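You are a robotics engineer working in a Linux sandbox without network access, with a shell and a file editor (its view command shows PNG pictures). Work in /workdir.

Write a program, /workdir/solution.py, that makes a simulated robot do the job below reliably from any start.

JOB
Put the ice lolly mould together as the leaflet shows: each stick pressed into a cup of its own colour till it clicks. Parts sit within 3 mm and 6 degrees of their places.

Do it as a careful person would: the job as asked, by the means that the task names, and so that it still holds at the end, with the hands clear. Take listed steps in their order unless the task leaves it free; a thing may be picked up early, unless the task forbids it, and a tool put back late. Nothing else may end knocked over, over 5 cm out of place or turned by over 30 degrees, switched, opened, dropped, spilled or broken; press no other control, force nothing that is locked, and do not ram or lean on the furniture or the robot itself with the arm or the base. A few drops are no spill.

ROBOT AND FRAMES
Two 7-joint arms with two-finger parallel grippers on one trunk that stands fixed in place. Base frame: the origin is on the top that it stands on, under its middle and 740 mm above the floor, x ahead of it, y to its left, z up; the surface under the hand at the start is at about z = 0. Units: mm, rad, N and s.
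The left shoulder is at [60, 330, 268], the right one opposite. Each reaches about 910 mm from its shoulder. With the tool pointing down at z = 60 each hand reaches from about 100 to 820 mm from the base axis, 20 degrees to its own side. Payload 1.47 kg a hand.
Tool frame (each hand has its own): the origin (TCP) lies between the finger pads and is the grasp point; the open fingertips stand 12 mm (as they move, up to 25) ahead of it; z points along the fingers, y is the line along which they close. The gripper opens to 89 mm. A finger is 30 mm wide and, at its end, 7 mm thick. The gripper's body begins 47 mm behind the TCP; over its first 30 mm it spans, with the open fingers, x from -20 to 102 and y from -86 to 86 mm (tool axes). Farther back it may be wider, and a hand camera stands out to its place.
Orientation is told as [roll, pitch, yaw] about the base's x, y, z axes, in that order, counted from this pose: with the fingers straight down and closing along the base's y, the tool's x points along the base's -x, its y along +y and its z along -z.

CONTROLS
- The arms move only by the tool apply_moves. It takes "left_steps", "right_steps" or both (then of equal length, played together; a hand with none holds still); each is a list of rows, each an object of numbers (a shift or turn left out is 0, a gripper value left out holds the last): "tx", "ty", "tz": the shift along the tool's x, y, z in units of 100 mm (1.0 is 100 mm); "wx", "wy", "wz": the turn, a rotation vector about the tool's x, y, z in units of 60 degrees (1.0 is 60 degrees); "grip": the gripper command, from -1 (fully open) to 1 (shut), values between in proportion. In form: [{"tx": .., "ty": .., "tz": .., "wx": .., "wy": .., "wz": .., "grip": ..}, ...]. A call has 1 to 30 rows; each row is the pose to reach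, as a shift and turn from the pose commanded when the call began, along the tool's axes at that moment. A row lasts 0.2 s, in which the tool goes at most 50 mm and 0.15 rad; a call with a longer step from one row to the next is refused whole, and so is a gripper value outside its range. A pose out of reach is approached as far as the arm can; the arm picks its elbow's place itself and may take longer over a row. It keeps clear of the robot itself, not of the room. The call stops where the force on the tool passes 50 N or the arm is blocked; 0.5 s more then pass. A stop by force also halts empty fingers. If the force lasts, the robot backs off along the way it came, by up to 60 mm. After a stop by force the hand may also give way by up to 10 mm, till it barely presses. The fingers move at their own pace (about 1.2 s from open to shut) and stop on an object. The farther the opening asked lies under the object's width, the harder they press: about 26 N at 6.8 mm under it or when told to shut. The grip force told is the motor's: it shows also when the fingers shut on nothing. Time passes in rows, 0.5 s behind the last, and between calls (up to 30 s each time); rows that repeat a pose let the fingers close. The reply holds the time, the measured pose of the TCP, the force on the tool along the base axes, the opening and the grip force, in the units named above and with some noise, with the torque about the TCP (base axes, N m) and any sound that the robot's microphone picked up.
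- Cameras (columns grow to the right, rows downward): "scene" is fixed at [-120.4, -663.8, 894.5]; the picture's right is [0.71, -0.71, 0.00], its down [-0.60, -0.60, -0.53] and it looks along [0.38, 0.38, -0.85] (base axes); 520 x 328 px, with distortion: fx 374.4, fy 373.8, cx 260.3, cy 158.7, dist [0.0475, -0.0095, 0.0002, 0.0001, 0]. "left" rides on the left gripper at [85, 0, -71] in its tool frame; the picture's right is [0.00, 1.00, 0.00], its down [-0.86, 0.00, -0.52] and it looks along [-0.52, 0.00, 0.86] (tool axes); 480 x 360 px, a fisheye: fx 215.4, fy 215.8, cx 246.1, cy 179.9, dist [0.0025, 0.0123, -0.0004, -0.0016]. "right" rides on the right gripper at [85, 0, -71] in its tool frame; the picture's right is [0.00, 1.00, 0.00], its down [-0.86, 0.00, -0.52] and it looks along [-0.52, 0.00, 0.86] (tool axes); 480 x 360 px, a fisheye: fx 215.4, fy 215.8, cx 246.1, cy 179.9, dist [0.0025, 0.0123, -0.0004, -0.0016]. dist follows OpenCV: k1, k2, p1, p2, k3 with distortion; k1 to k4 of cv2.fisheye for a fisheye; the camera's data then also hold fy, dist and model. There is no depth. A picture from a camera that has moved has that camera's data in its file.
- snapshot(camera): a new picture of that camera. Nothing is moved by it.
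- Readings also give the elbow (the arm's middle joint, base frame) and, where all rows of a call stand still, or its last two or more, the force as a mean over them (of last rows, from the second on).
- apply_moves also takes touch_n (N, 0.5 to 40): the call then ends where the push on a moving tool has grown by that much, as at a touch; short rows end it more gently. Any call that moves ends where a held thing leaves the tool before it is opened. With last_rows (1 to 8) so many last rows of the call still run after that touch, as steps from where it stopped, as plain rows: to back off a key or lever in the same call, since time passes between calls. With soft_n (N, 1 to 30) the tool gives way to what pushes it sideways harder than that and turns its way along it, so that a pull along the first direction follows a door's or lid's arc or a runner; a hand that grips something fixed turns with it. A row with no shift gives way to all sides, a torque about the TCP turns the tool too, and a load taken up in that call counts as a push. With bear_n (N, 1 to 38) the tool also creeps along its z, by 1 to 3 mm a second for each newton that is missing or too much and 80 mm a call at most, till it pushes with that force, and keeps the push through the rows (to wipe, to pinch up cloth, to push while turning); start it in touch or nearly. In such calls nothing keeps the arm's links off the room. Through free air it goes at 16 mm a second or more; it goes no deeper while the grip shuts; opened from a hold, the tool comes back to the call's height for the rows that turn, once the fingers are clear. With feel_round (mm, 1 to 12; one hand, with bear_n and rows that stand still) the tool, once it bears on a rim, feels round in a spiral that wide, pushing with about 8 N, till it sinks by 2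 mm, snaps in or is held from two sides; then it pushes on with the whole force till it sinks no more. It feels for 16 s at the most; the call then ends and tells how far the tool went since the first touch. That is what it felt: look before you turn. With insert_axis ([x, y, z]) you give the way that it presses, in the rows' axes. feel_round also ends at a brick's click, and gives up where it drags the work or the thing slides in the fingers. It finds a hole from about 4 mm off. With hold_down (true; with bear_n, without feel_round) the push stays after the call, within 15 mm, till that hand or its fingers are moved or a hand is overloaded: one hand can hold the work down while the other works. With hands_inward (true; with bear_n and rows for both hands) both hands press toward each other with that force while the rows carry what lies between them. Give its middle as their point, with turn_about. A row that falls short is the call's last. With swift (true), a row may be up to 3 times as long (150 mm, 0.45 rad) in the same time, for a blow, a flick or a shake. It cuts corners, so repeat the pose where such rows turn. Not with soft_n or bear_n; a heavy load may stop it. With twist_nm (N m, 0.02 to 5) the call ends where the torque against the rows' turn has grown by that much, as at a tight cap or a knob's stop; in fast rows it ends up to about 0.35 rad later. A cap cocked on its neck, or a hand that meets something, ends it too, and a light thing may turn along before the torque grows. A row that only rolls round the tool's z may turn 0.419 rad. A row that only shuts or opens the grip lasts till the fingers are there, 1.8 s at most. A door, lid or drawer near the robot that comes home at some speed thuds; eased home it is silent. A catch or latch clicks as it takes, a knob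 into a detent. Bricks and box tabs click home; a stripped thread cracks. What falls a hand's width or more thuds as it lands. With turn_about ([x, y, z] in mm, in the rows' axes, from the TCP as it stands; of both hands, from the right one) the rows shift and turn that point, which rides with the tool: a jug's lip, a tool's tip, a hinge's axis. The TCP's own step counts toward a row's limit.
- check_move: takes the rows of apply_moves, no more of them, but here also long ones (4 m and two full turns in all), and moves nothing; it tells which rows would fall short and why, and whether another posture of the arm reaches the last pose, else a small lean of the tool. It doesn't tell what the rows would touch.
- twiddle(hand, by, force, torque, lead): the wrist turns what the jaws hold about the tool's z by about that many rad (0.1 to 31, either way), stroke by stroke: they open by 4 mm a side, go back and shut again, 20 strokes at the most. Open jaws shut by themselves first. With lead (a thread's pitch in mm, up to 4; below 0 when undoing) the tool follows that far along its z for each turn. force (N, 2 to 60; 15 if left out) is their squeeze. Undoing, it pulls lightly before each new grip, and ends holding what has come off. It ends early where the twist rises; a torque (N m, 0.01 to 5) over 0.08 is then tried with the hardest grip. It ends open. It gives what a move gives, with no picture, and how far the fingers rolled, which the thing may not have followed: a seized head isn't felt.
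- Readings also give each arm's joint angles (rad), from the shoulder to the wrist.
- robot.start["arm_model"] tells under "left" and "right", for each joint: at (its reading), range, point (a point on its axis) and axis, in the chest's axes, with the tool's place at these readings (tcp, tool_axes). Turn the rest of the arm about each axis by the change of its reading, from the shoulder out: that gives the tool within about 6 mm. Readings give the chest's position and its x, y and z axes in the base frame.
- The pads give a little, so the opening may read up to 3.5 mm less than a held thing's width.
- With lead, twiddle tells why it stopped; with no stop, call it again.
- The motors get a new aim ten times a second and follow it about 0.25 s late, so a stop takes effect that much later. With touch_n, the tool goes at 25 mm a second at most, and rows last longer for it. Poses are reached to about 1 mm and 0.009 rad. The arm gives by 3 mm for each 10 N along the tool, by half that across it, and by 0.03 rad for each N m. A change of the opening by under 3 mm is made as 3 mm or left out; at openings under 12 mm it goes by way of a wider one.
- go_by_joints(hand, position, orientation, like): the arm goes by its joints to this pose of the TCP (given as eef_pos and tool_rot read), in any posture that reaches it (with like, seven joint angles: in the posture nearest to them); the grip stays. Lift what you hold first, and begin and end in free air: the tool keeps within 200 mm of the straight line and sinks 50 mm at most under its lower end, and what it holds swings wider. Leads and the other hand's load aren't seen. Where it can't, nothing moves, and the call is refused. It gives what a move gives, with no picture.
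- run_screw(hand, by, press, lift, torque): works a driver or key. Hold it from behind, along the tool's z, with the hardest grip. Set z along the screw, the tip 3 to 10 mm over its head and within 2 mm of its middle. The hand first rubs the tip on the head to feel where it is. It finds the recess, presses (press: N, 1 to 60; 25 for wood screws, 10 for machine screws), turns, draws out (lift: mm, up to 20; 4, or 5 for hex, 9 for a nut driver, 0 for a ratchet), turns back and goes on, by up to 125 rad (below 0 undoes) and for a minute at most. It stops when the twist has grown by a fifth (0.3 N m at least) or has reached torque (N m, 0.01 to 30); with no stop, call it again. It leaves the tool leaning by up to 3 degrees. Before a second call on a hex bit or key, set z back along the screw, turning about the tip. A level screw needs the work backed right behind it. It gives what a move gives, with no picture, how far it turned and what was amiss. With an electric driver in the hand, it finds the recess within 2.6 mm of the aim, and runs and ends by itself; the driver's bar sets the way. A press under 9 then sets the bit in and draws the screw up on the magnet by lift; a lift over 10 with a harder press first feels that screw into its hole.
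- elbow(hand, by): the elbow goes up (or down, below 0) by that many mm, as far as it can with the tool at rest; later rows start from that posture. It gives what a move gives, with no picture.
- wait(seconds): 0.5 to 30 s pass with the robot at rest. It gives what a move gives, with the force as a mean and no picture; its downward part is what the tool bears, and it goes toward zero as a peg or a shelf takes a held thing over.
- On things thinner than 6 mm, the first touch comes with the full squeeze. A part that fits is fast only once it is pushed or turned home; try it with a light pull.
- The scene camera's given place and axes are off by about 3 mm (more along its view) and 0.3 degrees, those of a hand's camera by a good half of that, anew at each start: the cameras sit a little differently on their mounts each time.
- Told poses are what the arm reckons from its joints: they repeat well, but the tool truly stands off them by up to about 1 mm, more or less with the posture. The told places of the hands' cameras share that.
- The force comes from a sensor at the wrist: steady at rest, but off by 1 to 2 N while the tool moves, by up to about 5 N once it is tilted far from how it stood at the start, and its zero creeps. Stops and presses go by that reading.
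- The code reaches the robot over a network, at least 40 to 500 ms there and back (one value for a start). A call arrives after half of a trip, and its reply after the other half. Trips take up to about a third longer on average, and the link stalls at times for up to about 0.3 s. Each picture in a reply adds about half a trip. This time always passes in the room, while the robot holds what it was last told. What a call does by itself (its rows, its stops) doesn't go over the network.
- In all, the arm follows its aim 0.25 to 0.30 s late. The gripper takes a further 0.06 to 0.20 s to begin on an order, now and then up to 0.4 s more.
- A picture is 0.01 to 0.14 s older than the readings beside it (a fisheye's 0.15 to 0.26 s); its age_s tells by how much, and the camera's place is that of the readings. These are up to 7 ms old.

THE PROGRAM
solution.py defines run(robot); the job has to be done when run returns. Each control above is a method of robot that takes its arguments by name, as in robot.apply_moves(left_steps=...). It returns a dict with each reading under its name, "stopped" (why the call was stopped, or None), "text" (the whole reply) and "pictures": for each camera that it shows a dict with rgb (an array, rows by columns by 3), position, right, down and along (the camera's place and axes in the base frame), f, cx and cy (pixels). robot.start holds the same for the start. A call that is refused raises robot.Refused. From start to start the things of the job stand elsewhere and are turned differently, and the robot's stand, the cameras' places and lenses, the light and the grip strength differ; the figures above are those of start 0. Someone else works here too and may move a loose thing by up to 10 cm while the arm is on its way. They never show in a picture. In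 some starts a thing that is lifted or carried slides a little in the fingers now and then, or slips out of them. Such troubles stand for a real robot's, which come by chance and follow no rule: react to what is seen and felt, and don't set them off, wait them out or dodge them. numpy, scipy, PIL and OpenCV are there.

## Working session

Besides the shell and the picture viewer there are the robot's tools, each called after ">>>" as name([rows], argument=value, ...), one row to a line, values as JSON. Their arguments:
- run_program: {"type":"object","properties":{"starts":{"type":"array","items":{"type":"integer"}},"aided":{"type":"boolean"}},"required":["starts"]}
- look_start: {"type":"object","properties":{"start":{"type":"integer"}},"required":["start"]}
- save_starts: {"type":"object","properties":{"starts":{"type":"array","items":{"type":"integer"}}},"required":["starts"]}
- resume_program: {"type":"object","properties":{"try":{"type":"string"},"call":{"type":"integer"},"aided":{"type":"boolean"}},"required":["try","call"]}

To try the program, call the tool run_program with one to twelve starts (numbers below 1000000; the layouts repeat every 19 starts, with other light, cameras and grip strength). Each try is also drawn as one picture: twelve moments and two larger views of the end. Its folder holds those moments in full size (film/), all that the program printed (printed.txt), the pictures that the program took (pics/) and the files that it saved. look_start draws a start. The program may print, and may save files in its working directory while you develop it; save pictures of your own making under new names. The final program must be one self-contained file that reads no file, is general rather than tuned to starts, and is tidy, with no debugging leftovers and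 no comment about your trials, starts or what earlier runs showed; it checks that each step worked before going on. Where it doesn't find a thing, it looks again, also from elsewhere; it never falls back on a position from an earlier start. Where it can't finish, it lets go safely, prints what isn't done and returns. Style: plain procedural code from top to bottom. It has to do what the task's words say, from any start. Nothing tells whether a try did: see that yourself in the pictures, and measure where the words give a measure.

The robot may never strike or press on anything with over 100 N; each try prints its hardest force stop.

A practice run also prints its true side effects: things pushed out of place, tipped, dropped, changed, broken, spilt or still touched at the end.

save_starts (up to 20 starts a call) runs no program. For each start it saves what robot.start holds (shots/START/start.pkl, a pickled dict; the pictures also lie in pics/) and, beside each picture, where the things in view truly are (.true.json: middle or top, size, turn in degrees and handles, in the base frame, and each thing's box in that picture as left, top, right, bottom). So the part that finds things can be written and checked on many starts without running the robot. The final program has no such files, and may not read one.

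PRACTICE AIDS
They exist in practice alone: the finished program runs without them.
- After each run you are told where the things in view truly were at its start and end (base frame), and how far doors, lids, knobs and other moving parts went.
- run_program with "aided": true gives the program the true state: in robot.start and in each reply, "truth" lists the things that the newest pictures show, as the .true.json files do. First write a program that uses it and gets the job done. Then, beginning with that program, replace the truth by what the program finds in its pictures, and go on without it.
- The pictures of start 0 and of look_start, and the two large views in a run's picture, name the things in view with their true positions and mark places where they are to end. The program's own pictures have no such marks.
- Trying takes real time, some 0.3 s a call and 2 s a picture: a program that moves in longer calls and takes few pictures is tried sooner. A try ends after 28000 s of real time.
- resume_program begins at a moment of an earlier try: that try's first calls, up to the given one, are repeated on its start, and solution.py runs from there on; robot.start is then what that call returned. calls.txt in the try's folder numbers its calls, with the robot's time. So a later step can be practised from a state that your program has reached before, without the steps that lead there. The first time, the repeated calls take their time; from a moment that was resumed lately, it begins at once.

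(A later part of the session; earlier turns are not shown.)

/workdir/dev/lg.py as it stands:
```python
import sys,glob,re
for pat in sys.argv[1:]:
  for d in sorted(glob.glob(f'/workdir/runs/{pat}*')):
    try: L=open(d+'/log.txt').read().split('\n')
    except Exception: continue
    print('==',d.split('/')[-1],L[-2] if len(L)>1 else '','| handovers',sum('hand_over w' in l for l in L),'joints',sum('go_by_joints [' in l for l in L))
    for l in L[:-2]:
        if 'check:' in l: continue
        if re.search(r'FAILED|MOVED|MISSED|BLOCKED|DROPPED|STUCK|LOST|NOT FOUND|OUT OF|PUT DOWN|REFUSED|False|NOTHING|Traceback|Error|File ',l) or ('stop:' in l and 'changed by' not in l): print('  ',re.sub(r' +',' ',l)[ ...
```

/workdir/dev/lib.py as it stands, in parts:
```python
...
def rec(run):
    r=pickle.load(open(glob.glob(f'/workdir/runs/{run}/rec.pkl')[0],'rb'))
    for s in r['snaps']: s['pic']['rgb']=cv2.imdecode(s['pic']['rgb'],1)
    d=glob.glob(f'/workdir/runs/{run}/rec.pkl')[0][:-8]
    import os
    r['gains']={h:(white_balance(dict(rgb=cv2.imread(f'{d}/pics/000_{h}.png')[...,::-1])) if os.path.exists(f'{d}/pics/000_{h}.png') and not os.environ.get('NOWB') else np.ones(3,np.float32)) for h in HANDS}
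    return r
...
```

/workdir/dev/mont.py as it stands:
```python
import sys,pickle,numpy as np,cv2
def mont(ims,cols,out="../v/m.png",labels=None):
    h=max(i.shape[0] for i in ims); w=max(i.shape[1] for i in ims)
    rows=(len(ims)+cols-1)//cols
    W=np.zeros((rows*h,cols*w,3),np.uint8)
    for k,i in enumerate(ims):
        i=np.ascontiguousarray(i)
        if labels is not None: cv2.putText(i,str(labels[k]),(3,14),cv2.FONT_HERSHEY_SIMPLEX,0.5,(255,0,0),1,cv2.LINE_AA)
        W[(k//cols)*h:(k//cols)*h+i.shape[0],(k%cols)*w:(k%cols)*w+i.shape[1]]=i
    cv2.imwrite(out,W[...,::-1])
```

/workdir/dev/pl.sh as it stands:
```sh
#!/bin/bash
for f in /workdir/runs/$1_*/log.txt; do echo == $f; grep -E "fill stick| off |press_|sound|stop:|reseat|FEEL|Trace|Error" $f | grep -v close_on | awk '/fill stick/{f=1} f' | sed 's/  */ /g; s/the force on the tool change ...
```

```bash
cd /workdir; python dev/lg.py 042 | grep -v REFUSED | cut -c1-160 | head -40; dev/pl.sh 042 | grep -vE "fill stick" | sed -E 's/ c[0-9]+ / /; s/\(\[[^]]*\], //; s/ rack .*//; s/\((right|left) hand\)://' | cut -c1-90 | awk '/FEEL|==/{printf "\n"} {$1=""; printf "%s |", $0}' | sed -E 's/off \[[^,]*,[^,]*, ([^]]*)\] F \[[^]]*\]/h\1/g' | cut -c1-330
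```

```text
== 042_start171  953.4 c443 END cpu 103 real 1436 done 12 | handovers 4 joints 5
    508.7 c248 stop: stopped in row 8 (right hand): it sank and bears again, or is held fro snap [([297.4, -81.1, 122.1], [-0.7, -0.5, 3.1])]
    572.6 c275 stop: stopped in row 8 (right hand): it sank and bears again, or is held fro snap [([301.5, -138.0, 115.6], [-0.6, -0.6, 3.6])]
    732.4 c344 stop: stopped in row 8 (left hand): it sank and bears again, or is held from snap [([239.0, -88.8, 113.6], [-0.9, 1.2, 3.6])]
    757.2 c352 TRUTH MOVED lolly rack [270.0, -143.0, 30.0] -85.0 -> [275.0, -145.0, 30.0] -85.0
    824.9 c387 stop: stopped in row 8 (left hand): it sank and bears again, or is held from snap [([245.0, -147.8, 119.0], [-1.0, 0.8, 3.0])]
    921.9 c430 stop: stopped in row 8 (left hand): it sank and bears again, or is held from snap [([248.1, -208.8, 114.6], [-0.8, 0.4, 2.6])]
== 042_start175  829.7 c499 END cpu 113 real 1351 done 12 | handovers 5 joints 9
    370.0 c240 stop: stopped in row 6 (left hand): the held thing left the tool; the comman thud [([317.1, 20.2, 232.0], [-0.6, 0.1, -1.3])]
    374.2 c241 fill -> DROPPED
    581.6 c358 stop: stopped in row 8 (left hand): it sank and bears again, or is held from snap [([365.5, -176.2, 115.3], [-0.3, 0.6, 2.4])]
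    635.6 c387 stop: stopped in row 8 (right hand): it sank and bears again, or is held fro snap [([322.2, -126.7, 116.1], [0.6, 0.2, 2.8])]
    738.2 c446 stop: stopped in row 8 (right hand): it sank and bears again, or is held fro snap [([277.9, -169.6, 114.6], [0.1, -0.1, 2.8])]
    809.9 c486 stop: stopped in row 8 (left hand): it sank and bears again, or is held from snap [([235.6, -208.6, 125.6], [-0.5, 1.7, 1.5])]
== 042_start183  996.3 c574 END cpu 123 real 1577 done 12 | handovers 5 joints 13
    131.6 c82 stop: stopped in row 7 (right hand): the held thing left the tool; the comma thud [([346.5, -67.0, 205.0], [0.1, -0.1, -0.1])]
    135.6 c83 fill -> DROPPED
    349.4 c214 stop: stopped in row 18 (left hand): the held thing left the tool; the comma thud [([207.5, -49.5, 218.3], [0.1, -0.2, 0.3])]
    356.8 c215 fill -> DROPPED
    702.0 c413 TRUTH MOVED lolly rack [268.0, -259.0, 30.0] 174.0 -> [267.0, -253.0, 30.0] 173.0
    747.6 c440 stop: stopped in row 8 (right hand): it sank and bears again, or is held fro snap [([334.3, -226.8, 113.6], [-0.6, -0.7, 2.6])]
    802.1 c467 stop: stopped in row 8 (right hand): it sank and bears again, or is held fro snap [([202.8, -278.7, 114.5], [-0.5, -0.1, 2.0])]
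    875.0 c508 stop: stopped in row 8 (left hand): it sank and bears again, or is held from snap [([270.0, -290.7, 114.6], [-0.8, 0.2, 1.9])]
    903.4 c519 TRUTH MOVED lolly rack [267.0, -253.0, 30.0] 174.0 -> [271.0, -258.0, 30.0] 175.0
    968.9 c560 stop: stopped in row 8 (left hand): it sank and bears again, or is held from snap [([329.6, -297.9, 115.2], [-0.7, 1.0, 2.1])]
== 042_start185  964.3 c503 END cpu 103 real 1648 done 12 | handovers 3 joints 7
    241.3 c146 travel -> FAILED right [221.0, -278.0, 161.0] z[-0.01, 0.0, -1.0]
    241.3 c146 seat_held -> OUT OF REACH
    257.1 c165 travel -> FAILED right [222.0, -278.0, 161.0] z[0.01, -0.0, -1.0]
    257.1 c165 seat_held -> OUT OF REACH
    299.5 c189 TRUTH MOVED lolly mould leaflet [500.0, -262.0, 133.0] -89.0 -> [508.0, -257.0, 133.0] -89.0
    586.9 c337 stop: stopped in row 8 (right hand): it sank and bears again, or is held fro snap [([268.6, -237.5, 114.4], [-0.4, 0.8, 1.6])]
    659.4 c366 TRUTH MOVED lolly rack [247.0, -213.0, 30.0] 38.0 -> [241.0, -216.0, 30.0] 37.0
    691.1 c375 follow_fixture -> LOST rack
    730.5 c391 TRUTH MOVED lolly rack [241.0, -221.0, 30.0] 35.0 -> [244.0, -228.0, 30.0] 34.0
    738.3 c395 stop: stopped in row 8 (right hand): it sank and bears again, or is held fro snap [([211.0, -292.3, 123.3], [-0.2, 0.9, 2.9])]
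    794.3 c419 stop: stopped in row 8 (right hand): it sank and bears again, or is held fro snap [([274.4, -165.7, 114.5], [-0.3, 0.0, 3.8])]
    942.3 c491 stop: stopped in row 8 (right hand): it sank and bears again, or is held fro snap [([175.4, -235.7, 114.6], [0.2, 0.4, 2.3])]

 /workdir/runs/042_start171/log.txt |
 FEEL aim off by (0, 2.5) | h10.6 | row 7 [[-0.2, -0.2, 1.7])] | row 8 it sank and bears again, or is held fro snap [[-0.7, -0.5, 3.1])] | h2.4 | press_stick -> seated |
 FEEL aim off by (8, 0) | h11.2 | row 10 [[-0.4, -0.2, 1.4])] | row 8 it sank and bears again, or is held fro snap [[-0.6, -0.6, 3.6])] | h-2.1 | press_stick -> seated |
 FEEL aim off by (0, 0) | row 11 [[-0.3, -0.2, -0.2])] | h20.4 | row 21 snap [[-0.1, -0.1, 0.6])] | h-0.7 | press_stick -> seated |
 FEEL aim off by (0, -5) | h10.0 | row 9 [[0.1, 0.1, 0.6])] | row 8 it sank and bears again, or is held from snap [[-0.9, 1.2, 3.6])] | h0.2 | press_stick -> seated |
 FEEL aim off by (-3, 0) | h11.1 | row 6 [[0.0, 0.2, 0.5])] | row 8 it sank and bears again, or is held from snap [[-1.0, 0.8, 3.0])] | h4.4 | press_stick -> seated |
 FEEL aim off by (0, 7) | h10.7 | row 10 [[-0.1, 0.0, 0.8])] | row 8 it sank and bears again, or is held from snap [[-0.8, 0.4, 2.6])] | h-0.5 | press_stick -> seated |
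 /workdir/runs/042_start175/log.txt | row 6 the held thing left the tool; the comman thud [[-0.6, 0.1, -1.3])] |
 FEEL aim off by (0, 2.5) | h11.0 | row 15 snap [[-0.2, 0.6, 1.6])] | h-0.6 | press_stick -> seated |
 FEEL aim off by (8, 0) | h10.8 | row 8 [[0.6, 0.8, 0.7])] | h7.1 | h7.1 | press_stick -> on the rim |
 FEEL aim off by (0, 0) | h13.0 | row 15 snap [[0.8, 0.9, 1.1])] | h0.7 | press_stick -> seated |
 FEEL aim off by (0, -5) | h11.4 | row 10 [[0.3, 0.1, 0.1])] | row 8 it sank and bears again, or is held from snap [[-0.3, 0.6, 2.4])] | h0.6 | press_stick -> seated |
 FEEL aim off by (-3, 0) | h11.7 | row 8 [[1.3, 0.9, 0.6])] | row 8 it sank and bears again, or is held fro snap [[0.6, 0.2, 2.8])] | h1.9 | press_stick -> seated |
 FEEL aim off by (0, 7) | h10.6 | row 8 [[1.0, 0.7, 0.1])] | row 8 it sank and bears again, or is held fro snap [[0.1, -0.1, 2.8])] | h-0.6 | press_stick -> seated |
 FEEL aim off by (0, 0) | h10.7 | row 12 [[-0.5, 0.7, 0.2])] | row 8 it sank and bears again, or is held from snap [[-0.5, 1.7, 1.5])] | h-0.3 | press_stick -> seated |
 /workdir/runs/042_start183/log.txt |
 FEEL aim off by (0, 2.5) | h10.8 | row 14 snap [[0.2, 0.1, 0.5])] | h-0.6 | press_stick -> seated |
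 FEEL aim off by (8, 0) | h11.1 | row 9 [[0.2, -0.4, 0.3])] | h6.3 | h6.3 | press_stick -> on the rim |
 FEEL aim off by (0, 0) | h11.1 | row 13 snap [[0.0, -0.4, 0.4])] | h1.3 | press_stick -> seated |
 FEEL aim off by (0, -5) | h10.3 | row 9 [[0.1, -0.3, 0.2])] | row 8 it sank and bears again, or is held fro snap [[-0.6, -0.7, 2.6])] | h-0.8 | press_stick -> seated |
 FEEL aim off by (-3, 0) | h11.3 | row 11 [[0.1, -0.4, -0.6])] | row 8 it sank and bears again, or is held fro snap [[-0.5, -0.1, 2.0])] | h-1.7 | press_stick -> seated |
 FEEL aim off by (0, 7) | h10.5 | row 12 [[0.0, -0.1, 0.8])] | row 8 it sank and bears again, or is held from snap [[-0.8, 0.2, 1.9])] | h-0.9 | press_stick -> seated |
 FEEL aim off by (0, 0) | row 11 [[-0.4, -0.2, 0.4])] | h21.8 | row 21 [[0.0, -0.2, 1.3])] | row 8 it sank and bears again, or is held from snap [[-0.7, 1.0, 2.1])] | h0.8 | press_stick -> seated |
 /workdir/runs/042_start185/log.txt |
 FEEL aim off by (0, 2.5) | h11.2 | row 14 snap [[0.9, 1.1, 0.3])] | h-0.3 | press_stick -> seated |
 FEEL aim off by (8, 0) | h11.6 | row 10 [[0.6, 0.8, 0.6])] | h4.7 | h4.7 | press_stick -> on the rim |
 FEEL aim off by (0, 0) | row 11 [[0.4, 0.5, -0.6])] | h18.8 | row 16 [[0.5, 0.9, 0.6])] | row 8 it sank and bears again, or is held fro snap [[-0.4, 0.8, 1.6])] | h-1.8 | press_stick -> seated |
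 FEEL aim off by (0, -5) | h11.2 | row 9 [[0.5, 0.9, 0.7])] | h4.0 | h2.2 | press_stick -> on the rim |
 FEEL aim off by (-3, 0) | h11.2 | row 12 [[0.6, 0.8, 1.0])] | h3.1 | h1.4 | press_stick -> on the rim |
 FEEL aim off by (0, 7) | h11.4 | row 7 [[0.4, 1.0, 0.9])] | h6.6 | h6.6 | press_stick -> on the rim |
 FEEL aim off by (0, 0) | h11.5 | row 11 [[0.7, 1.0, 0.3])] | row 8 it sank and bears again, or is held fro snap [[-0.2, 0.9, 2.9])] | h-1.0 | press_stick -> seated |
 FEEL aim off by (4, 4) | h11.2 | row 9 [[0.9, 0.9, 0.5])] | row 8 it sank and bears again, or is held fro snap [[-0.3, 0.0, 3.8])] | h-1.8 | press_stick -> seated |
 FEEL aim off by (-2, 2) | h11.4 | row 14 snap [[-1.0, 0.9, 1.2])] | h1.1 | press_stick -> seated |
 FEEL aim off by (0, 2.5) | h12.3 | row 12 [[0.8, 0.6, 1.5])] | row 8 it sank and bears again, or is held fro snap [[0.2, 0.4, 2.3])] | h-0.5 | press_stick -> seated |
```

```bash
cd /workdir; awk '$1>225 && $1<305' runs/042_start185/log.txt | sed 's/  */ /g' | cut -c1-200 | grep -v "check:"; cd dev; python - <<'E'
from lib import *
r=rec('042_start185')
for i,s in enumerate(r['snaps']):
    if 130<s['calls']<192: print(i,s['hand'],s['calls'],np.round(s['tool'][:3,3]),np.round(s['tool'][:3,0],2),np.round(s['tool'][:3,2],2),[t['centre'] for t in s['truth'] if 'leaflet' in t['name']])
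print([ (s['calls'],[t['centre'] for t in s['truth'] if 'leaflet' in t['name']]) for s in r['snaps'] if any('leaflet' in t['name'] for t in s['truth']) and s['calls']<200][-4:])
E
```

```text
 226.1 c131 REFUSED go_by_joints it found no way there; nothing moved
 228.0 c133 REFUSED go_by_joints it found no way there; nothing moved
 231.4 c136 REFUSED go_by_joints it found no way there; nothing moved
 236.6 c142 REFUSED go_by_joints it found no way there; nothing moved
 239.3 c144 REFUSED go_by_joints it found no way there; nothing moved
 241.3 c146 REFUSED go_by_joints it found no way there; nothing moved
 241.3 c146 travel -> FAILED right [221.0, -278.0, 161.0] z[-0.01, 0.0, -1.0]
 241.3 c146 seat_held -> OUT OF REACH
 246.3 c152 REFUSED go_by_joints it found no way there; nothing moved
 248.1 c154 REFUSED go_by_joints it found no way there; nothing moved
 250.7 c157 REFUSED go_by_joints it found no way there; nothing moved
 255.1 c163 REFUSED go_by_joints it found no way there; nothing moved
 257.1 c165 REFUSED go_by_joints it found no way there; nothing moved
 257.1 c165 travel -> FAILED right [222.0, -278.0, 161.0] z[0.01, -0.0, -1.0]
 257.1 c165 seat_held -> OUT OF REACH
 257.1 c165 hand_over w41 z[0.0, -1.0, 0.0] tip[0.0, -8.0, 31.0] S12
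 272.0 c173 see_held -> right pu-cup[303.0, 73.0, 208.0] t45 y-1 sup0.67 sc54 ERR[0.1, -1.2, 2.0] dt0 dy-0 w24 z[-0.04, -0.01, -1.0] tip[-0.9, 0.5, 64.8] gap 24.0 P27 S13
 278.9 c176 close_on -> True gap 42.0 off [-0.5, -0.2, 0.0]
 282.1 c180 see_held -> left pu-cup[303.0, 75.0, 207.0] t45 y-2 sup0.68 sc40 ERR[0.1, 0.7, 0.9] dt0 dy-1 w41 z[0.01, -1.0, -0.01] tip[0.0, -8.7, 33.4] gap 42.0 P29 S14
 287.3 c183 go_by_joints ['right'] [410.0, -640.0, 290.0] like [-0.7, -0.0, -0.0, 1.9, -0.0, 1.3, -0.7] q [-0.7, -0.0, -0.0, 1.9, 0.0, 1.3, -0.7]
 291.2 c183 hand_over w42 z[0.0, -0.0, -1.0] tip[0.0, -0.0, 61.0] S15
 299.5 c189 TRUTH MOVED lolly mould leaflet [500.0, -262.0, 133.0] -89.0 -> [508.0, -257.0, 133.0] -89.0
 299.5 c190 see_held -> left pu-cup[299.0, 69.0, 214.0] t44 y-0 sup0.79 sc52 ERR[-0.7, -0.2, -0.2] dt-1 dy-0 w41 z[0.01, -1.0, -0.01] tip[0.3, -7.2, 32.8] gap 42.0 P31 S16
26 right 172 [301.  36. 245.] [1.   0.   0.01] [ 0.    0.71 -0.71] [[500.0, -262.0, 133.0]]
27 left 173 [299. 126. 264.] [ 0.    0.7  -0.71] [-0.   -0.71 -0.7 ] [[500.0, -262.0, 133.0]]
28 right 179 [300. -28. 310.] [1.   0.   0.01] [ 0.01  0.71 -0.71] [[500.0, -262.0, 133.0]]
29 left 180 [303.  88. 215.] [ 0.04  0.71 -0.7 ] [ 0.01 -0.7  -0.71] [[500.0, -262.0, 133.0]]
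30 left 189 [300.  84. 222.] [-0.    0.71 -0.71] [ 0.   -0.71 -0.71] [[508.0, -257.0, 133.0]]
31 right 190 [300.  -5. 291.] [-0.01 -0.71 -0.71] [-0.    0.71 -0.71] [[508.0, -257.0, 133.0]]
[(189, [[508.0, -257.0, 133.0]]), (190, [[508.0, -257.0, 133.0]]), (196, [[508.0, -257.0, 133.0]]), (197, [[508.0, -257.0, 133.0]])]
```

```bash
cd /workdir && cat mk.sh && wc -l src/* && cat src/a_head.py src/c_motion.py
```

```text
#!/bin/bash
cd /workdir
if [ "$1" = final ]; then cat src/[a-d]_*.py > solution.py; else cat src/[a-d]_*.py dev/wrap.py > solution.py; fi
python -c "import ast;ast.parse(open('solution.py').read())" && wc -l solution.py
  165 src/a_head.py
  495 src/b_vision.py
  396 src/c_motion.py
  635 src/d_job.py
 1691 total
"""Puts the ice lolly mould together: cups into the rack as the leaflet shows, then the sticks into the cups.

The hand cameras find the leaflet, the rack, the stick stand and the parts by fitting their shapes to the pictures.
Each part is picked up, passed to the other hand if that seats it better, measured in the fingers and put in by feel.

Lengths are in mm and angles in rad. A pose is a 4 x 4 matrix in the base frame.
"""
import cv2
import numpy as np
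from scipy.spatial.transform import Rotation

COLOURS = ('orange', 'green', 'purple')
HANDS = ('left', 'right')
X, Y, Z = np.eye(3)
FULL_GAP = 88.9
APPROACH = 45  # the last stretch of the way to a grasp, which runs along the fingers
WORK_AREA = ((20, 600), (-760, 400))
WHOLE_TOP = ((-100, 600), (-760, 620))
LEAFLET_LEAN = np.radians(60)
BODY_TINT = np.array([1.13, 1.0, 0.86])  # the gripper's body in the light that the table throws back
GLARE = 0.45  # the mark of a pixel that glare has left only a tint of its colour


class Dropped(Exception):
    """The part that was held has left the fingers."""


# ---------------------------------------------------------------- poses

def unit(v):
    return v / np.maximum(np.linalg.norm(v, axis=-1, keepdims=True), 1e-9)


def shift(x=0.0, y=0.0, z=0.0):
    pose = np.eye(4)
    pose[:3, 3] = x, y, z
    return pose


def turn(axis, angle=1.0):
    pose = np.eye(4)
    pose[:3, :3] = Rotation.from_rotvec(np.asarray(axis, float) * angle).as_matrix()
    return pose


def carry(pose, points):
    return np.asarray(points, float) @ pose[:3, :3].T + pose[:3, 3]


def inverse(pose):
    return np.linalg.inv(pose)


def angle_between(a, b):
    return float(np.arccos(np.clip((np.sum(a[:3, :3] * b[:3, :3]) - 1) / 2, -1, 1)))


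def apart(a, b):
    """The level distance between points."""
    return np.linalg.norm((a - b)[..., :2], axis=-1)


def ramp(value, low, high):
    return np.clip((value - low) / (high - low), 0, 1)


DOWN = turn(Y, np.pi)


# ---------------------------------------------------------------- shapes

def piece(radius, *levels):
    """Corners of a convex piece through rounded rectangles, each given as height, length and width."""
    corners = []
    for z, long, wide in levels:
        for quarter, (sx, sy) in enumerate(((1, 1), (-1, 1), (-1, -1), (1, -1))):
            for a in np.pi / 2 * (quarter + np.array([0, 0.5, 1])):
                corners.append((sx * (long / 2 - radius) + radius * np.cos(a),
                                sy * (wide / 2 - radius) + radius * np.sin(a), z))
    return np.array(corners + corners[-12:] * (3 - len(levels)))


def lattice(low, high, step):
    """Points on the faces of a box."""
    lines = [np.linspace(a, b, int(np.ceil((b - a) / step)) + 1) for a, b in zip(low, high)]
    points = np.stack(np.meshgrid(*lines), -1).reshape(-1, 3)
    return points[((points == low) | (points == high)).any(1)]


def rectangle(x, y, z, long, wide, corner, sign, step):
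    """Points on the straight sides of a level rectangle, with the way out of the material at each."""
    rows = []
    for side in (1, -1):
        for t in np.linspace(corner - long / 2, long / 2 - corner, int(long / step) + 1):
            rows.append((x + t, y + side * wide / 2, z, 0, side * sign, 0))
        for t in np.linspace(corner - wide / 2, wide / 2 - corner, int(wide / step) + 1):
            rows.append((x + side * long / 2, y + t, z, side * sign, 0, 0))
    return rows


# A part's origin is the middle of its lower end, x its long side, z up when it is in place.
PIECES = {
    'cup': np.array([piece(6, (0, 32, 16), (52, 42, 24)), piece(7, (52, 50, 32), (55, 50, 32)),
                     piece(6, (55, 42, 24), (75, 42, 24))]),
    'stick': np.array([piece(1, (0, 7, 2.5), (5, 11, 3), (44, 11, 3)), piece(5, (44, 32, 14), (50, 38, 20)),
                       piece(6, (50, 48, 30), (53, 48, 30)), piece(2.5, (53, 17, 8), (66, 24.5, 8), (85, 22, 6.5))]),
}
HEIGHT = {'cup': 75.0, 'stick': 85.0}
SEAT = {'cup': 8.0, 'stick': 33.0}
# The ways a part can rest: the axis it has fallen about, its tilt in degrees and the height of its middle.
RESTS = {
    'cup': ((X, 0, 42), (X, 82, 16), (Y, 81, 24), (X, 180, 38)),
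    'stick': ((X, 0, 54), (X, 111, 22), (X, 74, 16), (Y, 68, 25), (Y, 113, 31)),
}
HOLES = [(x, y) for y in (32, -32) for x in (-62, 0, 62)]
RACK_EDGES = np.array(rectangle(0, 0, 60, 200, 124, 4, 1, 5)
                      + [row for x, y in HOLES for row in rectangle(x, y, 60, 43, 25, 6, -1, 5)])
SLOTS = [(x, y) for y in (40, -40) for x in (-72, 0, 72)]
STAND_EDGES = np.array([row for y in (40, -40) for row in rectangle(0, y, 56, 200, 22, 2, 1, 5)]
                       + [row for x, y in SLOTS for row in rectangle(x, y, 56, 12, 5.5, 1, -1, 4)]
                       + rectangle(0, 0, 8, 220, 150, 12, 1, 8))
BOXES = {
    'rack': [((-100, -62, 0), (100, 62, 60))],
    'stand': [((-100, 29, 0), (100, 51, 56)), ((-100, -51, 0), (100, -29, 56)), ((-110, -75, 0), (110, 75, 8))],
    'leaflet': [((-210, 0, -4), (210, 306, 0))],
}
FIXTURE_SKIN = {name: np.vstack([lattice(low, high, step) for low, high in BOXES[name]])
                for name, step in (('rack', 6), ('stand', 5), ('leaflet', 12))}


def tip_reach(opening):
    """How far the fingertips stand ahead of the TCP."""
    return 55 * np.cos(np.arcsin((35.465 - (FULL_GAP - opening) / 2) / 55)) - 30.04


def gripper_boxes(inner, outer):
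    """The gripper's half on the tool's +y side as boxes, with the room that a finger sweeps between two openings."""
    tip = tip_reach(inner)
    finger = ((16, 0, 8, 7), (16, 8, 20, 10), (16, 20, 42, 13), (16, 42, 56, 25), (11, 56, 90, 52))
    boxes = [((-width, inner / 2, tip - far), (width, min(outer / 2 + thick, 86), tip - near))
             for width, near, far, thick in finger]
    return np.array(boxes + [((-24, -53, -90), (33, 53, -45)), ((-50, -50, -230), (50, 50, -90)),
                             ((33, -18, -125), (103, 18, -58))], float)


def skin(pieces):
    """Points on the sides of convex pieces."""
    rings = pieces.reshape(-1, 3, 12, 3)
    share = np.linspace(0, 1, 16)[:, None, None, None, None]
    rings = rings + share * (np.roll(rings, 1, 2) - rings)
    points = (rings[:, :, :2] + share[..., None] * (rings[:, :, 1:] - rings[:, :, :2])).reshape(-1, 3)
    return points[np.unique((points / (4, 3, 3)).round(), axis=0, return_index=True)[1]]


SKIN = {kind: np.vstack([skin(pieces), pieces.reshape(-1, 3)]) for kind, pieces in PIECES.items()}


def middle(part):
    return carry(part['pose'], Z * HEIGHT[part['kind']] / 2)


def corners_of(part):
    return carry(part['pose'], PIECES[part['kind']])


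# ---------------------------------------------------------------- the arms

def forward(arm, joints):
    """Tool places and axes, and the joints' points and axes, for rows of joint angles."""
    axes, place = np.tile(np.eye(3), (len(joints), 1, 1)), np.tile(arm['chest'], (len(joints), 1))
    points, hinges = [], []
    for i in range(7):
        hinge, point = unit(np.array(arm['axis'][i])), np.array(arm['point'][i])
        points.append(axes @ point + place)
        hinges.append(axes @ hinge)
        cross, angle = np.cross(np.eye(3), hinge), (joints[:, i] - arm['at'][i])[:, None, None]
        axes = axes @ (np.eye(3) + np.sin(angle) * cross + (1 - np.cos(angle)) * (cross @ cross))
        place = points[-1] - axes @ point
    return axes @ arm['tcp'] + place, axes @ np.array(arm['tool_axes']).T, np.stack(points, 1), np.stack(hinges, 1)


def postures(arm, goals):
    """Joint angles for each goal from several first guesses, and how awkward each is (infinite if it fails)."""
    guesses = [(0, 0, 0, 1.7, 0, 1.4, roll) for roll in (-2, 0, 2)]
    guesses += [(0, -0.2, 0, elbow, side * twist, bend, roll) for side in (1, -1) for roll in (-1.5, 1.5)
                for elbow, twist, bend in ((2.0, 1.2, 0.7), (2.8, 2.7, -0.5))]
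    low, high = np.array(arm['range']).T
    joints = np.tile(np.array(guesses, float), (len(goals), 1))
    goals = np.repeat(goals, len(guesses), 0)
    outward = goals[:, :3, 3] - arm['shoulder']
    joints[:, 0] = arm['axis'][0][2] * np.arctan2(outward[:, 1], outward[:, 0])
    for step in range(45):
        places, axes, points, hinges = forward(arm, joints)
        turns = Rotation.from_matrix(goals[:, :3, :3] @ axes.transpose(0, 2, 1)).as_rotvec()
        errors = np.c_[(goals[:, :3, 3] - places) / 300, turns][..., None]
        effect = np.concatenate([np.cross(hinges, places[:, None] - points) / 300, hinges], 2).transpose(0, 2, 1)
        ease = 0.25 * (np.exp((low - joints) / 0.2) - np.exp((joints - high) / 0.2))[..., None] * (step < 37)
        inner = effect @ effect.transpose(0, 2, 1) + 0.001 * np.eye(6)
        change = (ease + effect.transpose(0, 2, 1) @ np.linalg.solve(inner, errors - effect @ ease))[..., 0]
        change /= np.maximum(1, 2 * np.abs(change).max(1, keepdims=True))
        joints = np.clip(joints + change, low + 0.04, high - 0.04)
    costs = 3 * np.exp(-np.minimum(joints - low, high - joints) / 0.15).sum(1) + np.exp((0.75 - joints[:, 3]) / 0.15)
    costs += 1.5 * ramp(joints[:, 5], 0.6, 0) + 0.2 * joints[:, 2] ** 2 + 0.05 * joints[:, 4] ** 2
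    sound = (np.abs(errors).max((1, 2)) < 0.004) & (points[:, 3, 2] > 380) & (points[:, 5, 2] > 170)
    return joints.reshape(-1, len(guesses), 7), np.where(sound, costs, np.inf).reshape(-1, len(guesses))


def strain(job, hand, goals):
    """How awkward each goal is for an arm at best, with what it has met there before."""
    costs = np.full(len(goals), np.inf)
    own, others = (job['arms'][one]['shoulder'] for one in (hand, other(hand)))
    wrists, knuckles, cameras = (goals[:, :3] @ (x, 0, z, 1) for x, z in ((0, -150), (0, -246), (103, -90)))
    near = (np.linalg.norm(wrists - own, axis=1) < 790) & (apart(wrists, own) > 125) & (apart(wrists, others) > 185)
    if near.any():
        costs[near] = postures(job['arms'][hand], goals[near])[1].min(1)
    for pose, penalty in job['shunned'][hand]:
        alike = np.sum(goals[:, :3, :3] * pose[:3, :3], (1, 2)) > 1 + 2 * np.cos(0.35)
        costs += penalty * alike * (np.linalg.norm(goals[:, :3, 3] - pose[:3, 3], axis=1) < 25)
    if 'leaflet' in job['fixtures']:
        local, (low, high) = carry(inverse(job['fixtures']['leaflet']), knuckles), BOXES['leaflet'][0]
        costs += 12 * ramp(np.linalg.norm(local - local.clip(low, high), axis=1), 140, 110)
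    costs += 2 * ramp(apart(wrists, own), 165, 125) + 9 * ramp(apart(wrists, others), 235, 185)
    return costs + 12 * ramp(apart(cameras, own), 110, 80) + 12 * ramp(apart(cameras, others), 165, 130)


def other(hand):
    return HANDS[1 - HANDS.index(hand)]


def tool(job, hand):
    pose = shift(*job['reply'][hand + '_eef_pos'])
    pose[:3, :3] = Rotation.from_euler('xyz', job['reply'][hand + '_tool_rot']).as_matrix()
    return pose @ DOWN


def gap(job, hand):
    return job['reply'][hand + '_finger_gap']


def grip_value(opening):
    return float(np.clip(1 - 2 * opening / FULL_GAP, -1, 1))


def between(start, goal, step, angle, spin=0):
    """Poses from one to another in steps; spin adds whole turns about the vertical."""
    twist = Rotation.from_matrix(goal[:3, :3] @ start[:3, :3].T).as_rotvec()
    way = goal[:3, 3] - start[:3, 3]
    count = int(max(np.linalg.norm(way) / step, np.linalg.norm(twist + 2 * np.pi * spin * Z) / angle)) + 1
    poses = []
    for share in np.arange(1, count + 1) / count:
        pose = turn(Z, 2 * np.pi * spin * share) @ turn(twist, share) @ start
        pose[:3, 3] = start[:3, 3] + share * way
        poses.append(pose)
    return poses


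def rows_for(start, poses):
    """The rows of a call that lead from a pose through others."""
    rows, last = [], np.zeros(3)
    for pose in poses:
        pose = inverse(start) @ pose
        twist = Rotation.from_matrix(pose[:3, :3]).as_rotvec()
        last = min((twist, twist - 2 * np.pi * unit(twist)), key=lambda vector: np.linalg.norm(vector - last))
        values = np.r_[pose[:3, 3] / 100, last * 3 / np.pi].tolist()
        rows.append(dict(zip(('tx', 'ty', 'tz', 'wx', 'wy', 'wz'), values)))
    return rows


def in_reach(job, hand, waypoints):
    return 'every row is in reach' in job['robot'].check_move(**{hand + '_steps': rows_for(tool(job, hand), waypoints)})


def is_at(job, hand, goal):
    now = tool(job, hand)
    return np.linalg.norm(now[:3, 3] - goal[:3, 3]) < 6 and angle_between(now, goal) < 0.06


def act(job, control, **arguments):
    """Runs one of the robot's controls and notes the reply. Raises Dropped if the held part is gone after it."""
    job['reply'] = getattr(job['robot'], control)(**arguments)
    job['clicked'] |= 'snap' in str(job['reply'].get('heard'))
    stopped = job['reply']['stopped']
    if job['held'] and stopped and 'left the tool' in stopped:
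        job['reply'] = dict(job['robot'].wait(seconds=1), stopped=stopped)
    if job['held'] and gap(job, job['held']['hand']) < 1:
        job['held'] = None
        raise Dropped


def move(job, hand, waypoints, step=45, opening=None, **options):
    """Moves through waypoints in straight lines and tells whether the hand got there."""
    start = tool(job, hand)
    poses = [pose for a, b in zip([start] + waypoints, waypoints) for pose in between(a, b, step, 0.14)]
    for first in range(0, len(poses), 21):
        rows = rows_for(poses[first - 1] if first else start, poses[first:first + 21])
        if opening is not None:
            rows = [dict(row, grip=grip_value(opening)) for row in rows]
        act(job, 'apply_moves', **{hand + '_steps': rows}, **options)
        if job['reply']['stopped'] or not is_at(job, hand, poses[first + len(rows) - 1]):
            return False
    return True


def set_gap(job, hand, opening):
    act(job, 'apply_moves', **{hand + '_steps': [dict(grip=grip_value(opening))]})


def swing(job, hand, goal, like):
    """Goes to a goal by the joints, in a posture like the given one. Tells whether the hand got there."""
    try:
        act(job, 'go_by_joints', hand=hand, position=goal[:3, 3].tolist(), like=like.tolist(),
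            orientation=Rotation.from_matrix((goal @ DOWN)[:3, :3]).as_euler('xyz').tolist())
    except job['robot'].Refused:
        return False
    return is_at(job, hand, goal)


def raised(pose, height):
    return shift(z=max(0.0, height - pose[2, 3])) @ pose


def from_shoulders(job, pose):
    """The level ways from the two shoulders to a pose."""
    return [(pose[:3, 3] - arm['shoulder']) * (1, 1, 0) for arm in job['arms'].values()]


def outside(job, pose, radius):
    """A pose moved out till it is at least so far from the nearer shoulder."""
    way = min(from_shoulders(job, pose), key=np.linalg.norm)
    return shift(*unit(way) * max(0.0, radius - np.linalg.norm(way))) @ pose


def leaflet_height(job, points):
    """How high the leaflet stands under each point, with some room to spare round it."""
    if 'leaflet' not in job['fixtures']:
        return 0
    local = carry(inverse(job['fixtures']['leaflet'] @ turn(X, -LEAFLET_LEAN)), points)
    return 265 * ramp(local[:, 1], 0, 153) * (np.abs(local[:, 0]) < 255)


def safe_height(job, hand, poses):
    """How high the TCP must be for the hand and its load to pass over all things in any of the poses."""
    top = max([100] + [corners_of(part)[..., 2].max() for part in job['loose'] + seated(job)])
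    bodies = [(lattice(low, high, 50) * (1, side, 1), 45)
              for low, high in gripper_boxes(0, FULL_GAP) for side in (1, -1)]
    if job['held'] and job['held']['hand'] == hand:
        bodies.append((carry(inverse(job['held']['grasp']['pose']), SKIN[job['held']['part']['kind']]), 22))
    points = np.vstack([body for body, _ in bodies])
    margins = np.concatenate([np.full(len(body), margin) for body, margin in bodies])
    return max((np.maximum(top, leaflet_height(job, carry(pose, points))) + margins - points @ pose[2, :3]).max()
               for pose in poses)


def way_to_open_air(job, hand, pose, wide):
    """Poses from one to where the arm can change its posture. A wide swing is made out at the arm's own side."""
    up = raised(pose, safe_height(job, hand, [pose]))
    way = [up, outside(job, up, 290), raised(outside(job, up, 290), 280)]
    if wide:
        shoulder, side = shift(*job['arms'][hand]['shoulder']), 1 if hand == 'left' else -1
        local = inverse(shoulder) @ way[-1]
        local[:2, 3] = 290 * unit(local[:2, 3])
        angles = np.arange(0, 1.3 - side * np.arctan2(local[1, 3], local[0, 3]), 0.2)
        way += [shoulder @ turn(Z, side * angle) @ local for angle in angles]
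    return way


def go_over(job, hand, goal, then=(), opening=None):
    """Goes up, over the things and down to a goal, in a posture from which the poses in 'then' can be reached too."""
    start, then = tool(job, hand), list(then)
    yaw = Rotation.from_matrix(goal[:3, :3] @ start[:3, :3].T).as_rotvec()[2]
    room = min(230, *np.linalg.norm(from_shoulders(job, start) + from_shoulders(job, goal), axis=1))
    for spin, radius in ((0, room), (0, 290), (-np.sign(yaw), room), (-np.sign(yaw), 290)):
        height = safe_height(job, hand, between(start, goal, 40, 0.41, spin))
        up, over = raised(start, height), raised(goal, height)
        across = [outside(job, pose, radius) for pose in [up] + between(up, over, 88, 0.41, spin)]
        way = [start, up] + across + [over, goal]
        way = [pose for last, pose in zip(way, way[1:]) if not np.allclose(last, pose, atol=0.001)] or [goal]
        if in_reach(job, hand, way + then):
            return move(job, hand, way, opening=opening)
    joints, costs = postures(job['arms'][hand], np.array(([goal] + then)[-1:]))
    likes = []
    for like in joints[0][np.argsort(costs[0])[:np.isfinite(costs).sum()]]:
        if all(np.abs(like - one).max() > 1 for one in likes):
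            likes.append(like)
    for like in likes[:3]:
        turns_over = abs(like[4] - job['reply'][hand + '_joint angles'][4]) > 1.8
        move(job, hand, way_to_open_air(job, hand, tool(job, hand), turns_over), opening=opening)
        end, *way = way_to_open_air(job, hand, goal, turns_over)[::-1] + [goal]
        like[0] += Rotation.from_matrix((end @ inverse(goal))[:3, :3]).as_rotvec() @ job['arms'][hand]['axis'][0]
        if swing(job, hand, end, like) and in_reach(job, hand, way + then):
            return move(job, hand, way, opening=opening)
    return False


def park(job, hand):
    """Takes a hand out of the other's way, with its elbow up and back."""
    now = tool(job, hand)
    place = np.array([250, 470, 280] if hand == 'left' else [410, -640, 290])
    if np.linalg.norm(now[:3, 3] - place) < 30:
        return
    goals = np.array([shift(*place) @ turn(Z, yaw) @ DOWN for yaw in np.radians(np.arange(0, 360, 30))])
    joints, costs = postures(job['arms'][hand], goals)
    for i in np.argsort(costs.min(1) + [0.3 * angle_between(now, goal) for goal in goals])[:3]:
        if go_over(job, hand, goals[i]):
            like = joints[i, costs[i].argmin()]
            if np.abs(like - job['reply'][hand + '_joint angles'])[1:6].max() > 0.8:
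                swing(job, hand, goals[i], like)
            return


def travel(job, hand, goal, then=(), opening=None):
    """Goes to a goal. A twisted shoulder that is in the way is set right by way of the parking place."""
    if go_over(job, hand, goal, then, opening):
        return True
    if abs(job['reply'][hand + '_joint angles'][2]) < 1:
        return False
    park(job, hand)
    return go_over(job, hand, goal, then, opening)


# ---------------------------------------------------------------- room for the gripper

def obstacles(job, centre, leave_out=None):
    """Points on all that a gripper must not meet round a place: dense nearby and sparse farther off."""
    clouds = [carry(pose, FIXTURE_SKIN[name]) for name, pose in job['fixtures'].items()]
    clouds += [carry(part['pose'], SKIN[part['kind']]) for part in job['loose'] + seated(job) if part is not leave_out]
    clouds += [job['trunk'], job['clutter']]
    points = np.vstack(clouds)
    distance = apart(points, centre)
    return points[(distance < 75) | ((distance < 300) & (np.arange(len(points)) % 5 == 0))]


def point_room(pose, boxes, points):
    """The least distance of points from the gripper."""
    local = carry(inverse(pose), points).T
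    local[1] = np.abs(local[1])
    local = local[:, (local[1] < 120) & (np.abs(local[0] - 25) < 110) & (local[2] < 60)]
    return np.maximum(boxes[:, 0, :, None] - local, local - boxes[:, 1, :, None]).max(1).min(initial=30.0)


def clearance(pose, boxes, points):
    """The least distance of points, and of the table, from the gripper."""
    rise = np.array([pose[2, 0], -abs(pose[2, 1]), pose[2, 2]])
    return min(point_room(pose, boxes, points), pose[2, 3] + (boxes * rise).min(1).sum(1).min())


# The ways to hold a part: closing axis, the place pinched, its width, how far the fingertips pass it, and a cost.
HOLDS = {
    'cup': ((Y, (0, 0, 65), 24, (7, 4, 0), 0.0), (X, (0, 0, 65), 42, (7, 4, 0), 1.0),
            (X, (0, 0, 31), 41, (8, 5), 0.5), (Y, (0, 0, 31), 23, (10, 5), 0.5)),
    'stick': ((Y, (0, 0, 72), 8, (15, 10, 4), 0.0), (X, (0, 0, 72), 24.5, (10, 4), 2.0),
              (X, (0, 0, 21), 11, (9, 5), 0.7), (Y, (0, 0, 21), 3, (10, 5), 1.0),
              (X, (0, 0, 51.5), 48, (9, 4), 0.3), (Y, (0, 0, 51.5), 30, (12, 5), 0.3),
              (Z, (0, 7, 48.5), 9, (2,), 1.5), (Z, (0, -7, 48.5), 9, (2,), 1.5),
              (Z, (16, 0, 48.5), 9, (3,), 1.5), (Z, (-16, 0, 48.5), 9, (3,), 1.5)),
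}


# Variants of a grasp, from plain to fine: a skew about the vertical, a tilt about the closing axis and a step aside.
TWEAKS = (
    [(0, 0, 0)],
    [(skew, 0, 0) for skew in (-0.45, -0.3, -0.15, 0.15, 0.3, 0.45)],
    [(skew, tilt, aside) for skew in (-0.2, 0, 0.2) for tilt, aside in ((0.13, 0), (0, 3), (0.13, 3))],
)


def list_grasps(kind):
    """All grasps in which the fingers meet a part only where meant, as poses of the tool in the part's frame."""
    grasps = []
    for closing, place, width, depths, cost in HOLDS[kind]:
        for angle in range(0, 360, 15):
            ahead = turn(closing, np.radians(angle))[:3, :3] @ (Y if closing is Z else Z)
            if closing is Z and ahead @ unit(np.array(place) * (1, 1, 0)) > -0.99:
                continue
            for depth in depths:
                for aside in (0, 6, -6):
                    pose = shift(*place)
                    pose[:3, :3] = np.array([np.cross(closing, ahead), closing, ahead]).T
                    pose = pose @ shift(aside, 0, depth - tip_reach(width))
                    for twin in (pose, pose @ turn(Z, np.pi)):
                        fingers = gripper_boxes(width + 1.5, width + 24)
                        if point_room(twin, fingers, SKIN[kind]) > 0.4:
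                            grasps.append(dict(pose=twin, width=width,
                                               cost=cost + 0.4 * depths.index(depth) + 0.6 * (aside != 0)))
    return grasps


def room_for(grasp, part_pose, spare, points, approach=0):
    """The gripper's clearance in a grasp, and on the way in, when it opens by so much more than the part's width."""
    boxes = gripper_boxes(grasp['width'], grasp['width'] + spare)
    boxes[:, 0, 1] = -90
    boxes[:, 0, 2] -= approach
    return clearance(part_pose @ grasp['pose'], boxes, points)


def crowding(room, least=1):
    return np.inf if room < least else 3 * np.exp(-room / 3)


def seat_pose(job, kind, hole):
    return job['fixtures']['rack'] @ shift(*HOLES[hole], SEAT[kind])


def seated(job):
    return [dict(kind=kind, colour=job['plan'][hole], pose=seat_pose(job, kind, hole)) for kind, hole in job['done']]


def free_grasps(job, part, tweaks):
    """The grasps for which there is room round a loose part. A skewed one turns the part as the fingers shut."""
    points = obstacles(job, middle(part), part)
    free = []
    for index, plain in enumerate(job['grasps'][part['kind']]):
        lean = np.arccos(np.clip(-part['pose'][2] @ plain['pose'][:, 2], -1, 1))
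        for skew, tilt, aside in tweaks if lean < 0.85 else ():
            reach = tip_reach(plain['width'])
            grasp = dict(plain, pose=plain['pose'] @ shift(aside, 0, reach) @ turn(Y, tilt) @ shift(z=-reach))
            tip = shift(*carry(grasp['pose'], reach * Z))
            aim = dict(grasp, pose=tip @ turn(part['pose'][2, :3], skew) @ inverse(tip) @ grasp['pose'])
            options = []
            for spare, extra in ((22, 0), (14, 0.5), (9, 1.5)):
                room = room_for(aim, part['pose'], spare, points)
                cost = crowding(room, job['least_room']) + extra
                if (skew or tilt or aside) and np.isfinite(cost):
                    fingers = gripper_boxes(grasp['width'] + spare, grasp['width'] + spare)
                    cost = max(cost, crowding(point_room(aim['pose'], fingers, SKIN[part['kind']])) + extra)
                options.append((cost, spare))
            cost, spare = min(options)
            cost += grasp['cost'] + 2 * lean + 5 * abs(skew) + 0.3 * aside
            if np.isfinite(cost):
                cost += 8 * ramp(room_for(aim, part['pose'], spare, points, APPROACH), job['least_room'], -4)
                free.append(dict(cost=cost, index=index, grasp=grasp, aim=aim['pose'], spare=spare, part=part))
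    return sorted(free, key=lambda way: way['cost'])


def ways_to_seat(job, hand, grasps, kind, hole):
    """For each grasp, the cost of seating the part so, and the half turn about its axis that goes with it."""
    seat = seat_pose(job, kind, hole)
    points = obstacles(job, seat[:3, 3])
    costs = np.full((len(grasps), 2), np.inf)
    flips = (np.eye(4), turn(Z, np.pi))
    for i, grasp in enumerate(grasps):
        lean = np.arccos(np.clip(-grasp['pose'][2, 2], -1, 1))
        if lean < 0.7:
            costs[i] = [crowding(room_for(grasp, seat @ flip, 12, points)) for flip in flips]
            costs[i] += 3 * lean + 25 * max(0, lean - 0.2)
    places = np.argwhere(np.isfinite(costs))
    if len(places):
        goals = np.array([seat @ flips[j] @ grasps[i]['pose'] for i, j in places])
        costs[np.isfinite(costs)] += np.maximum(strain(job, hand, goals), strain(job, hand, shift(z=130) @ goals))
    return costs, flips


def fit_together(giver, takers):
    """The clearance between two grippers that hold the same part, for each of the second one's grasps."""
    points = np.vstack([lattice(low, high, 6 if i < 4 else 16)
                        for i, (low, high) in enumerate(gripper_boxes(giver['width'], giver['width'] + 12))])
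    points = carry(giver['pose'], np.vstack([points, points * (1, -1, 1)]))
    return np.array([point_room(grasp['pose'], gripper_boxes(grasp['width'], grasp['width'] + 18), points)
                     for grasp in takers])
```

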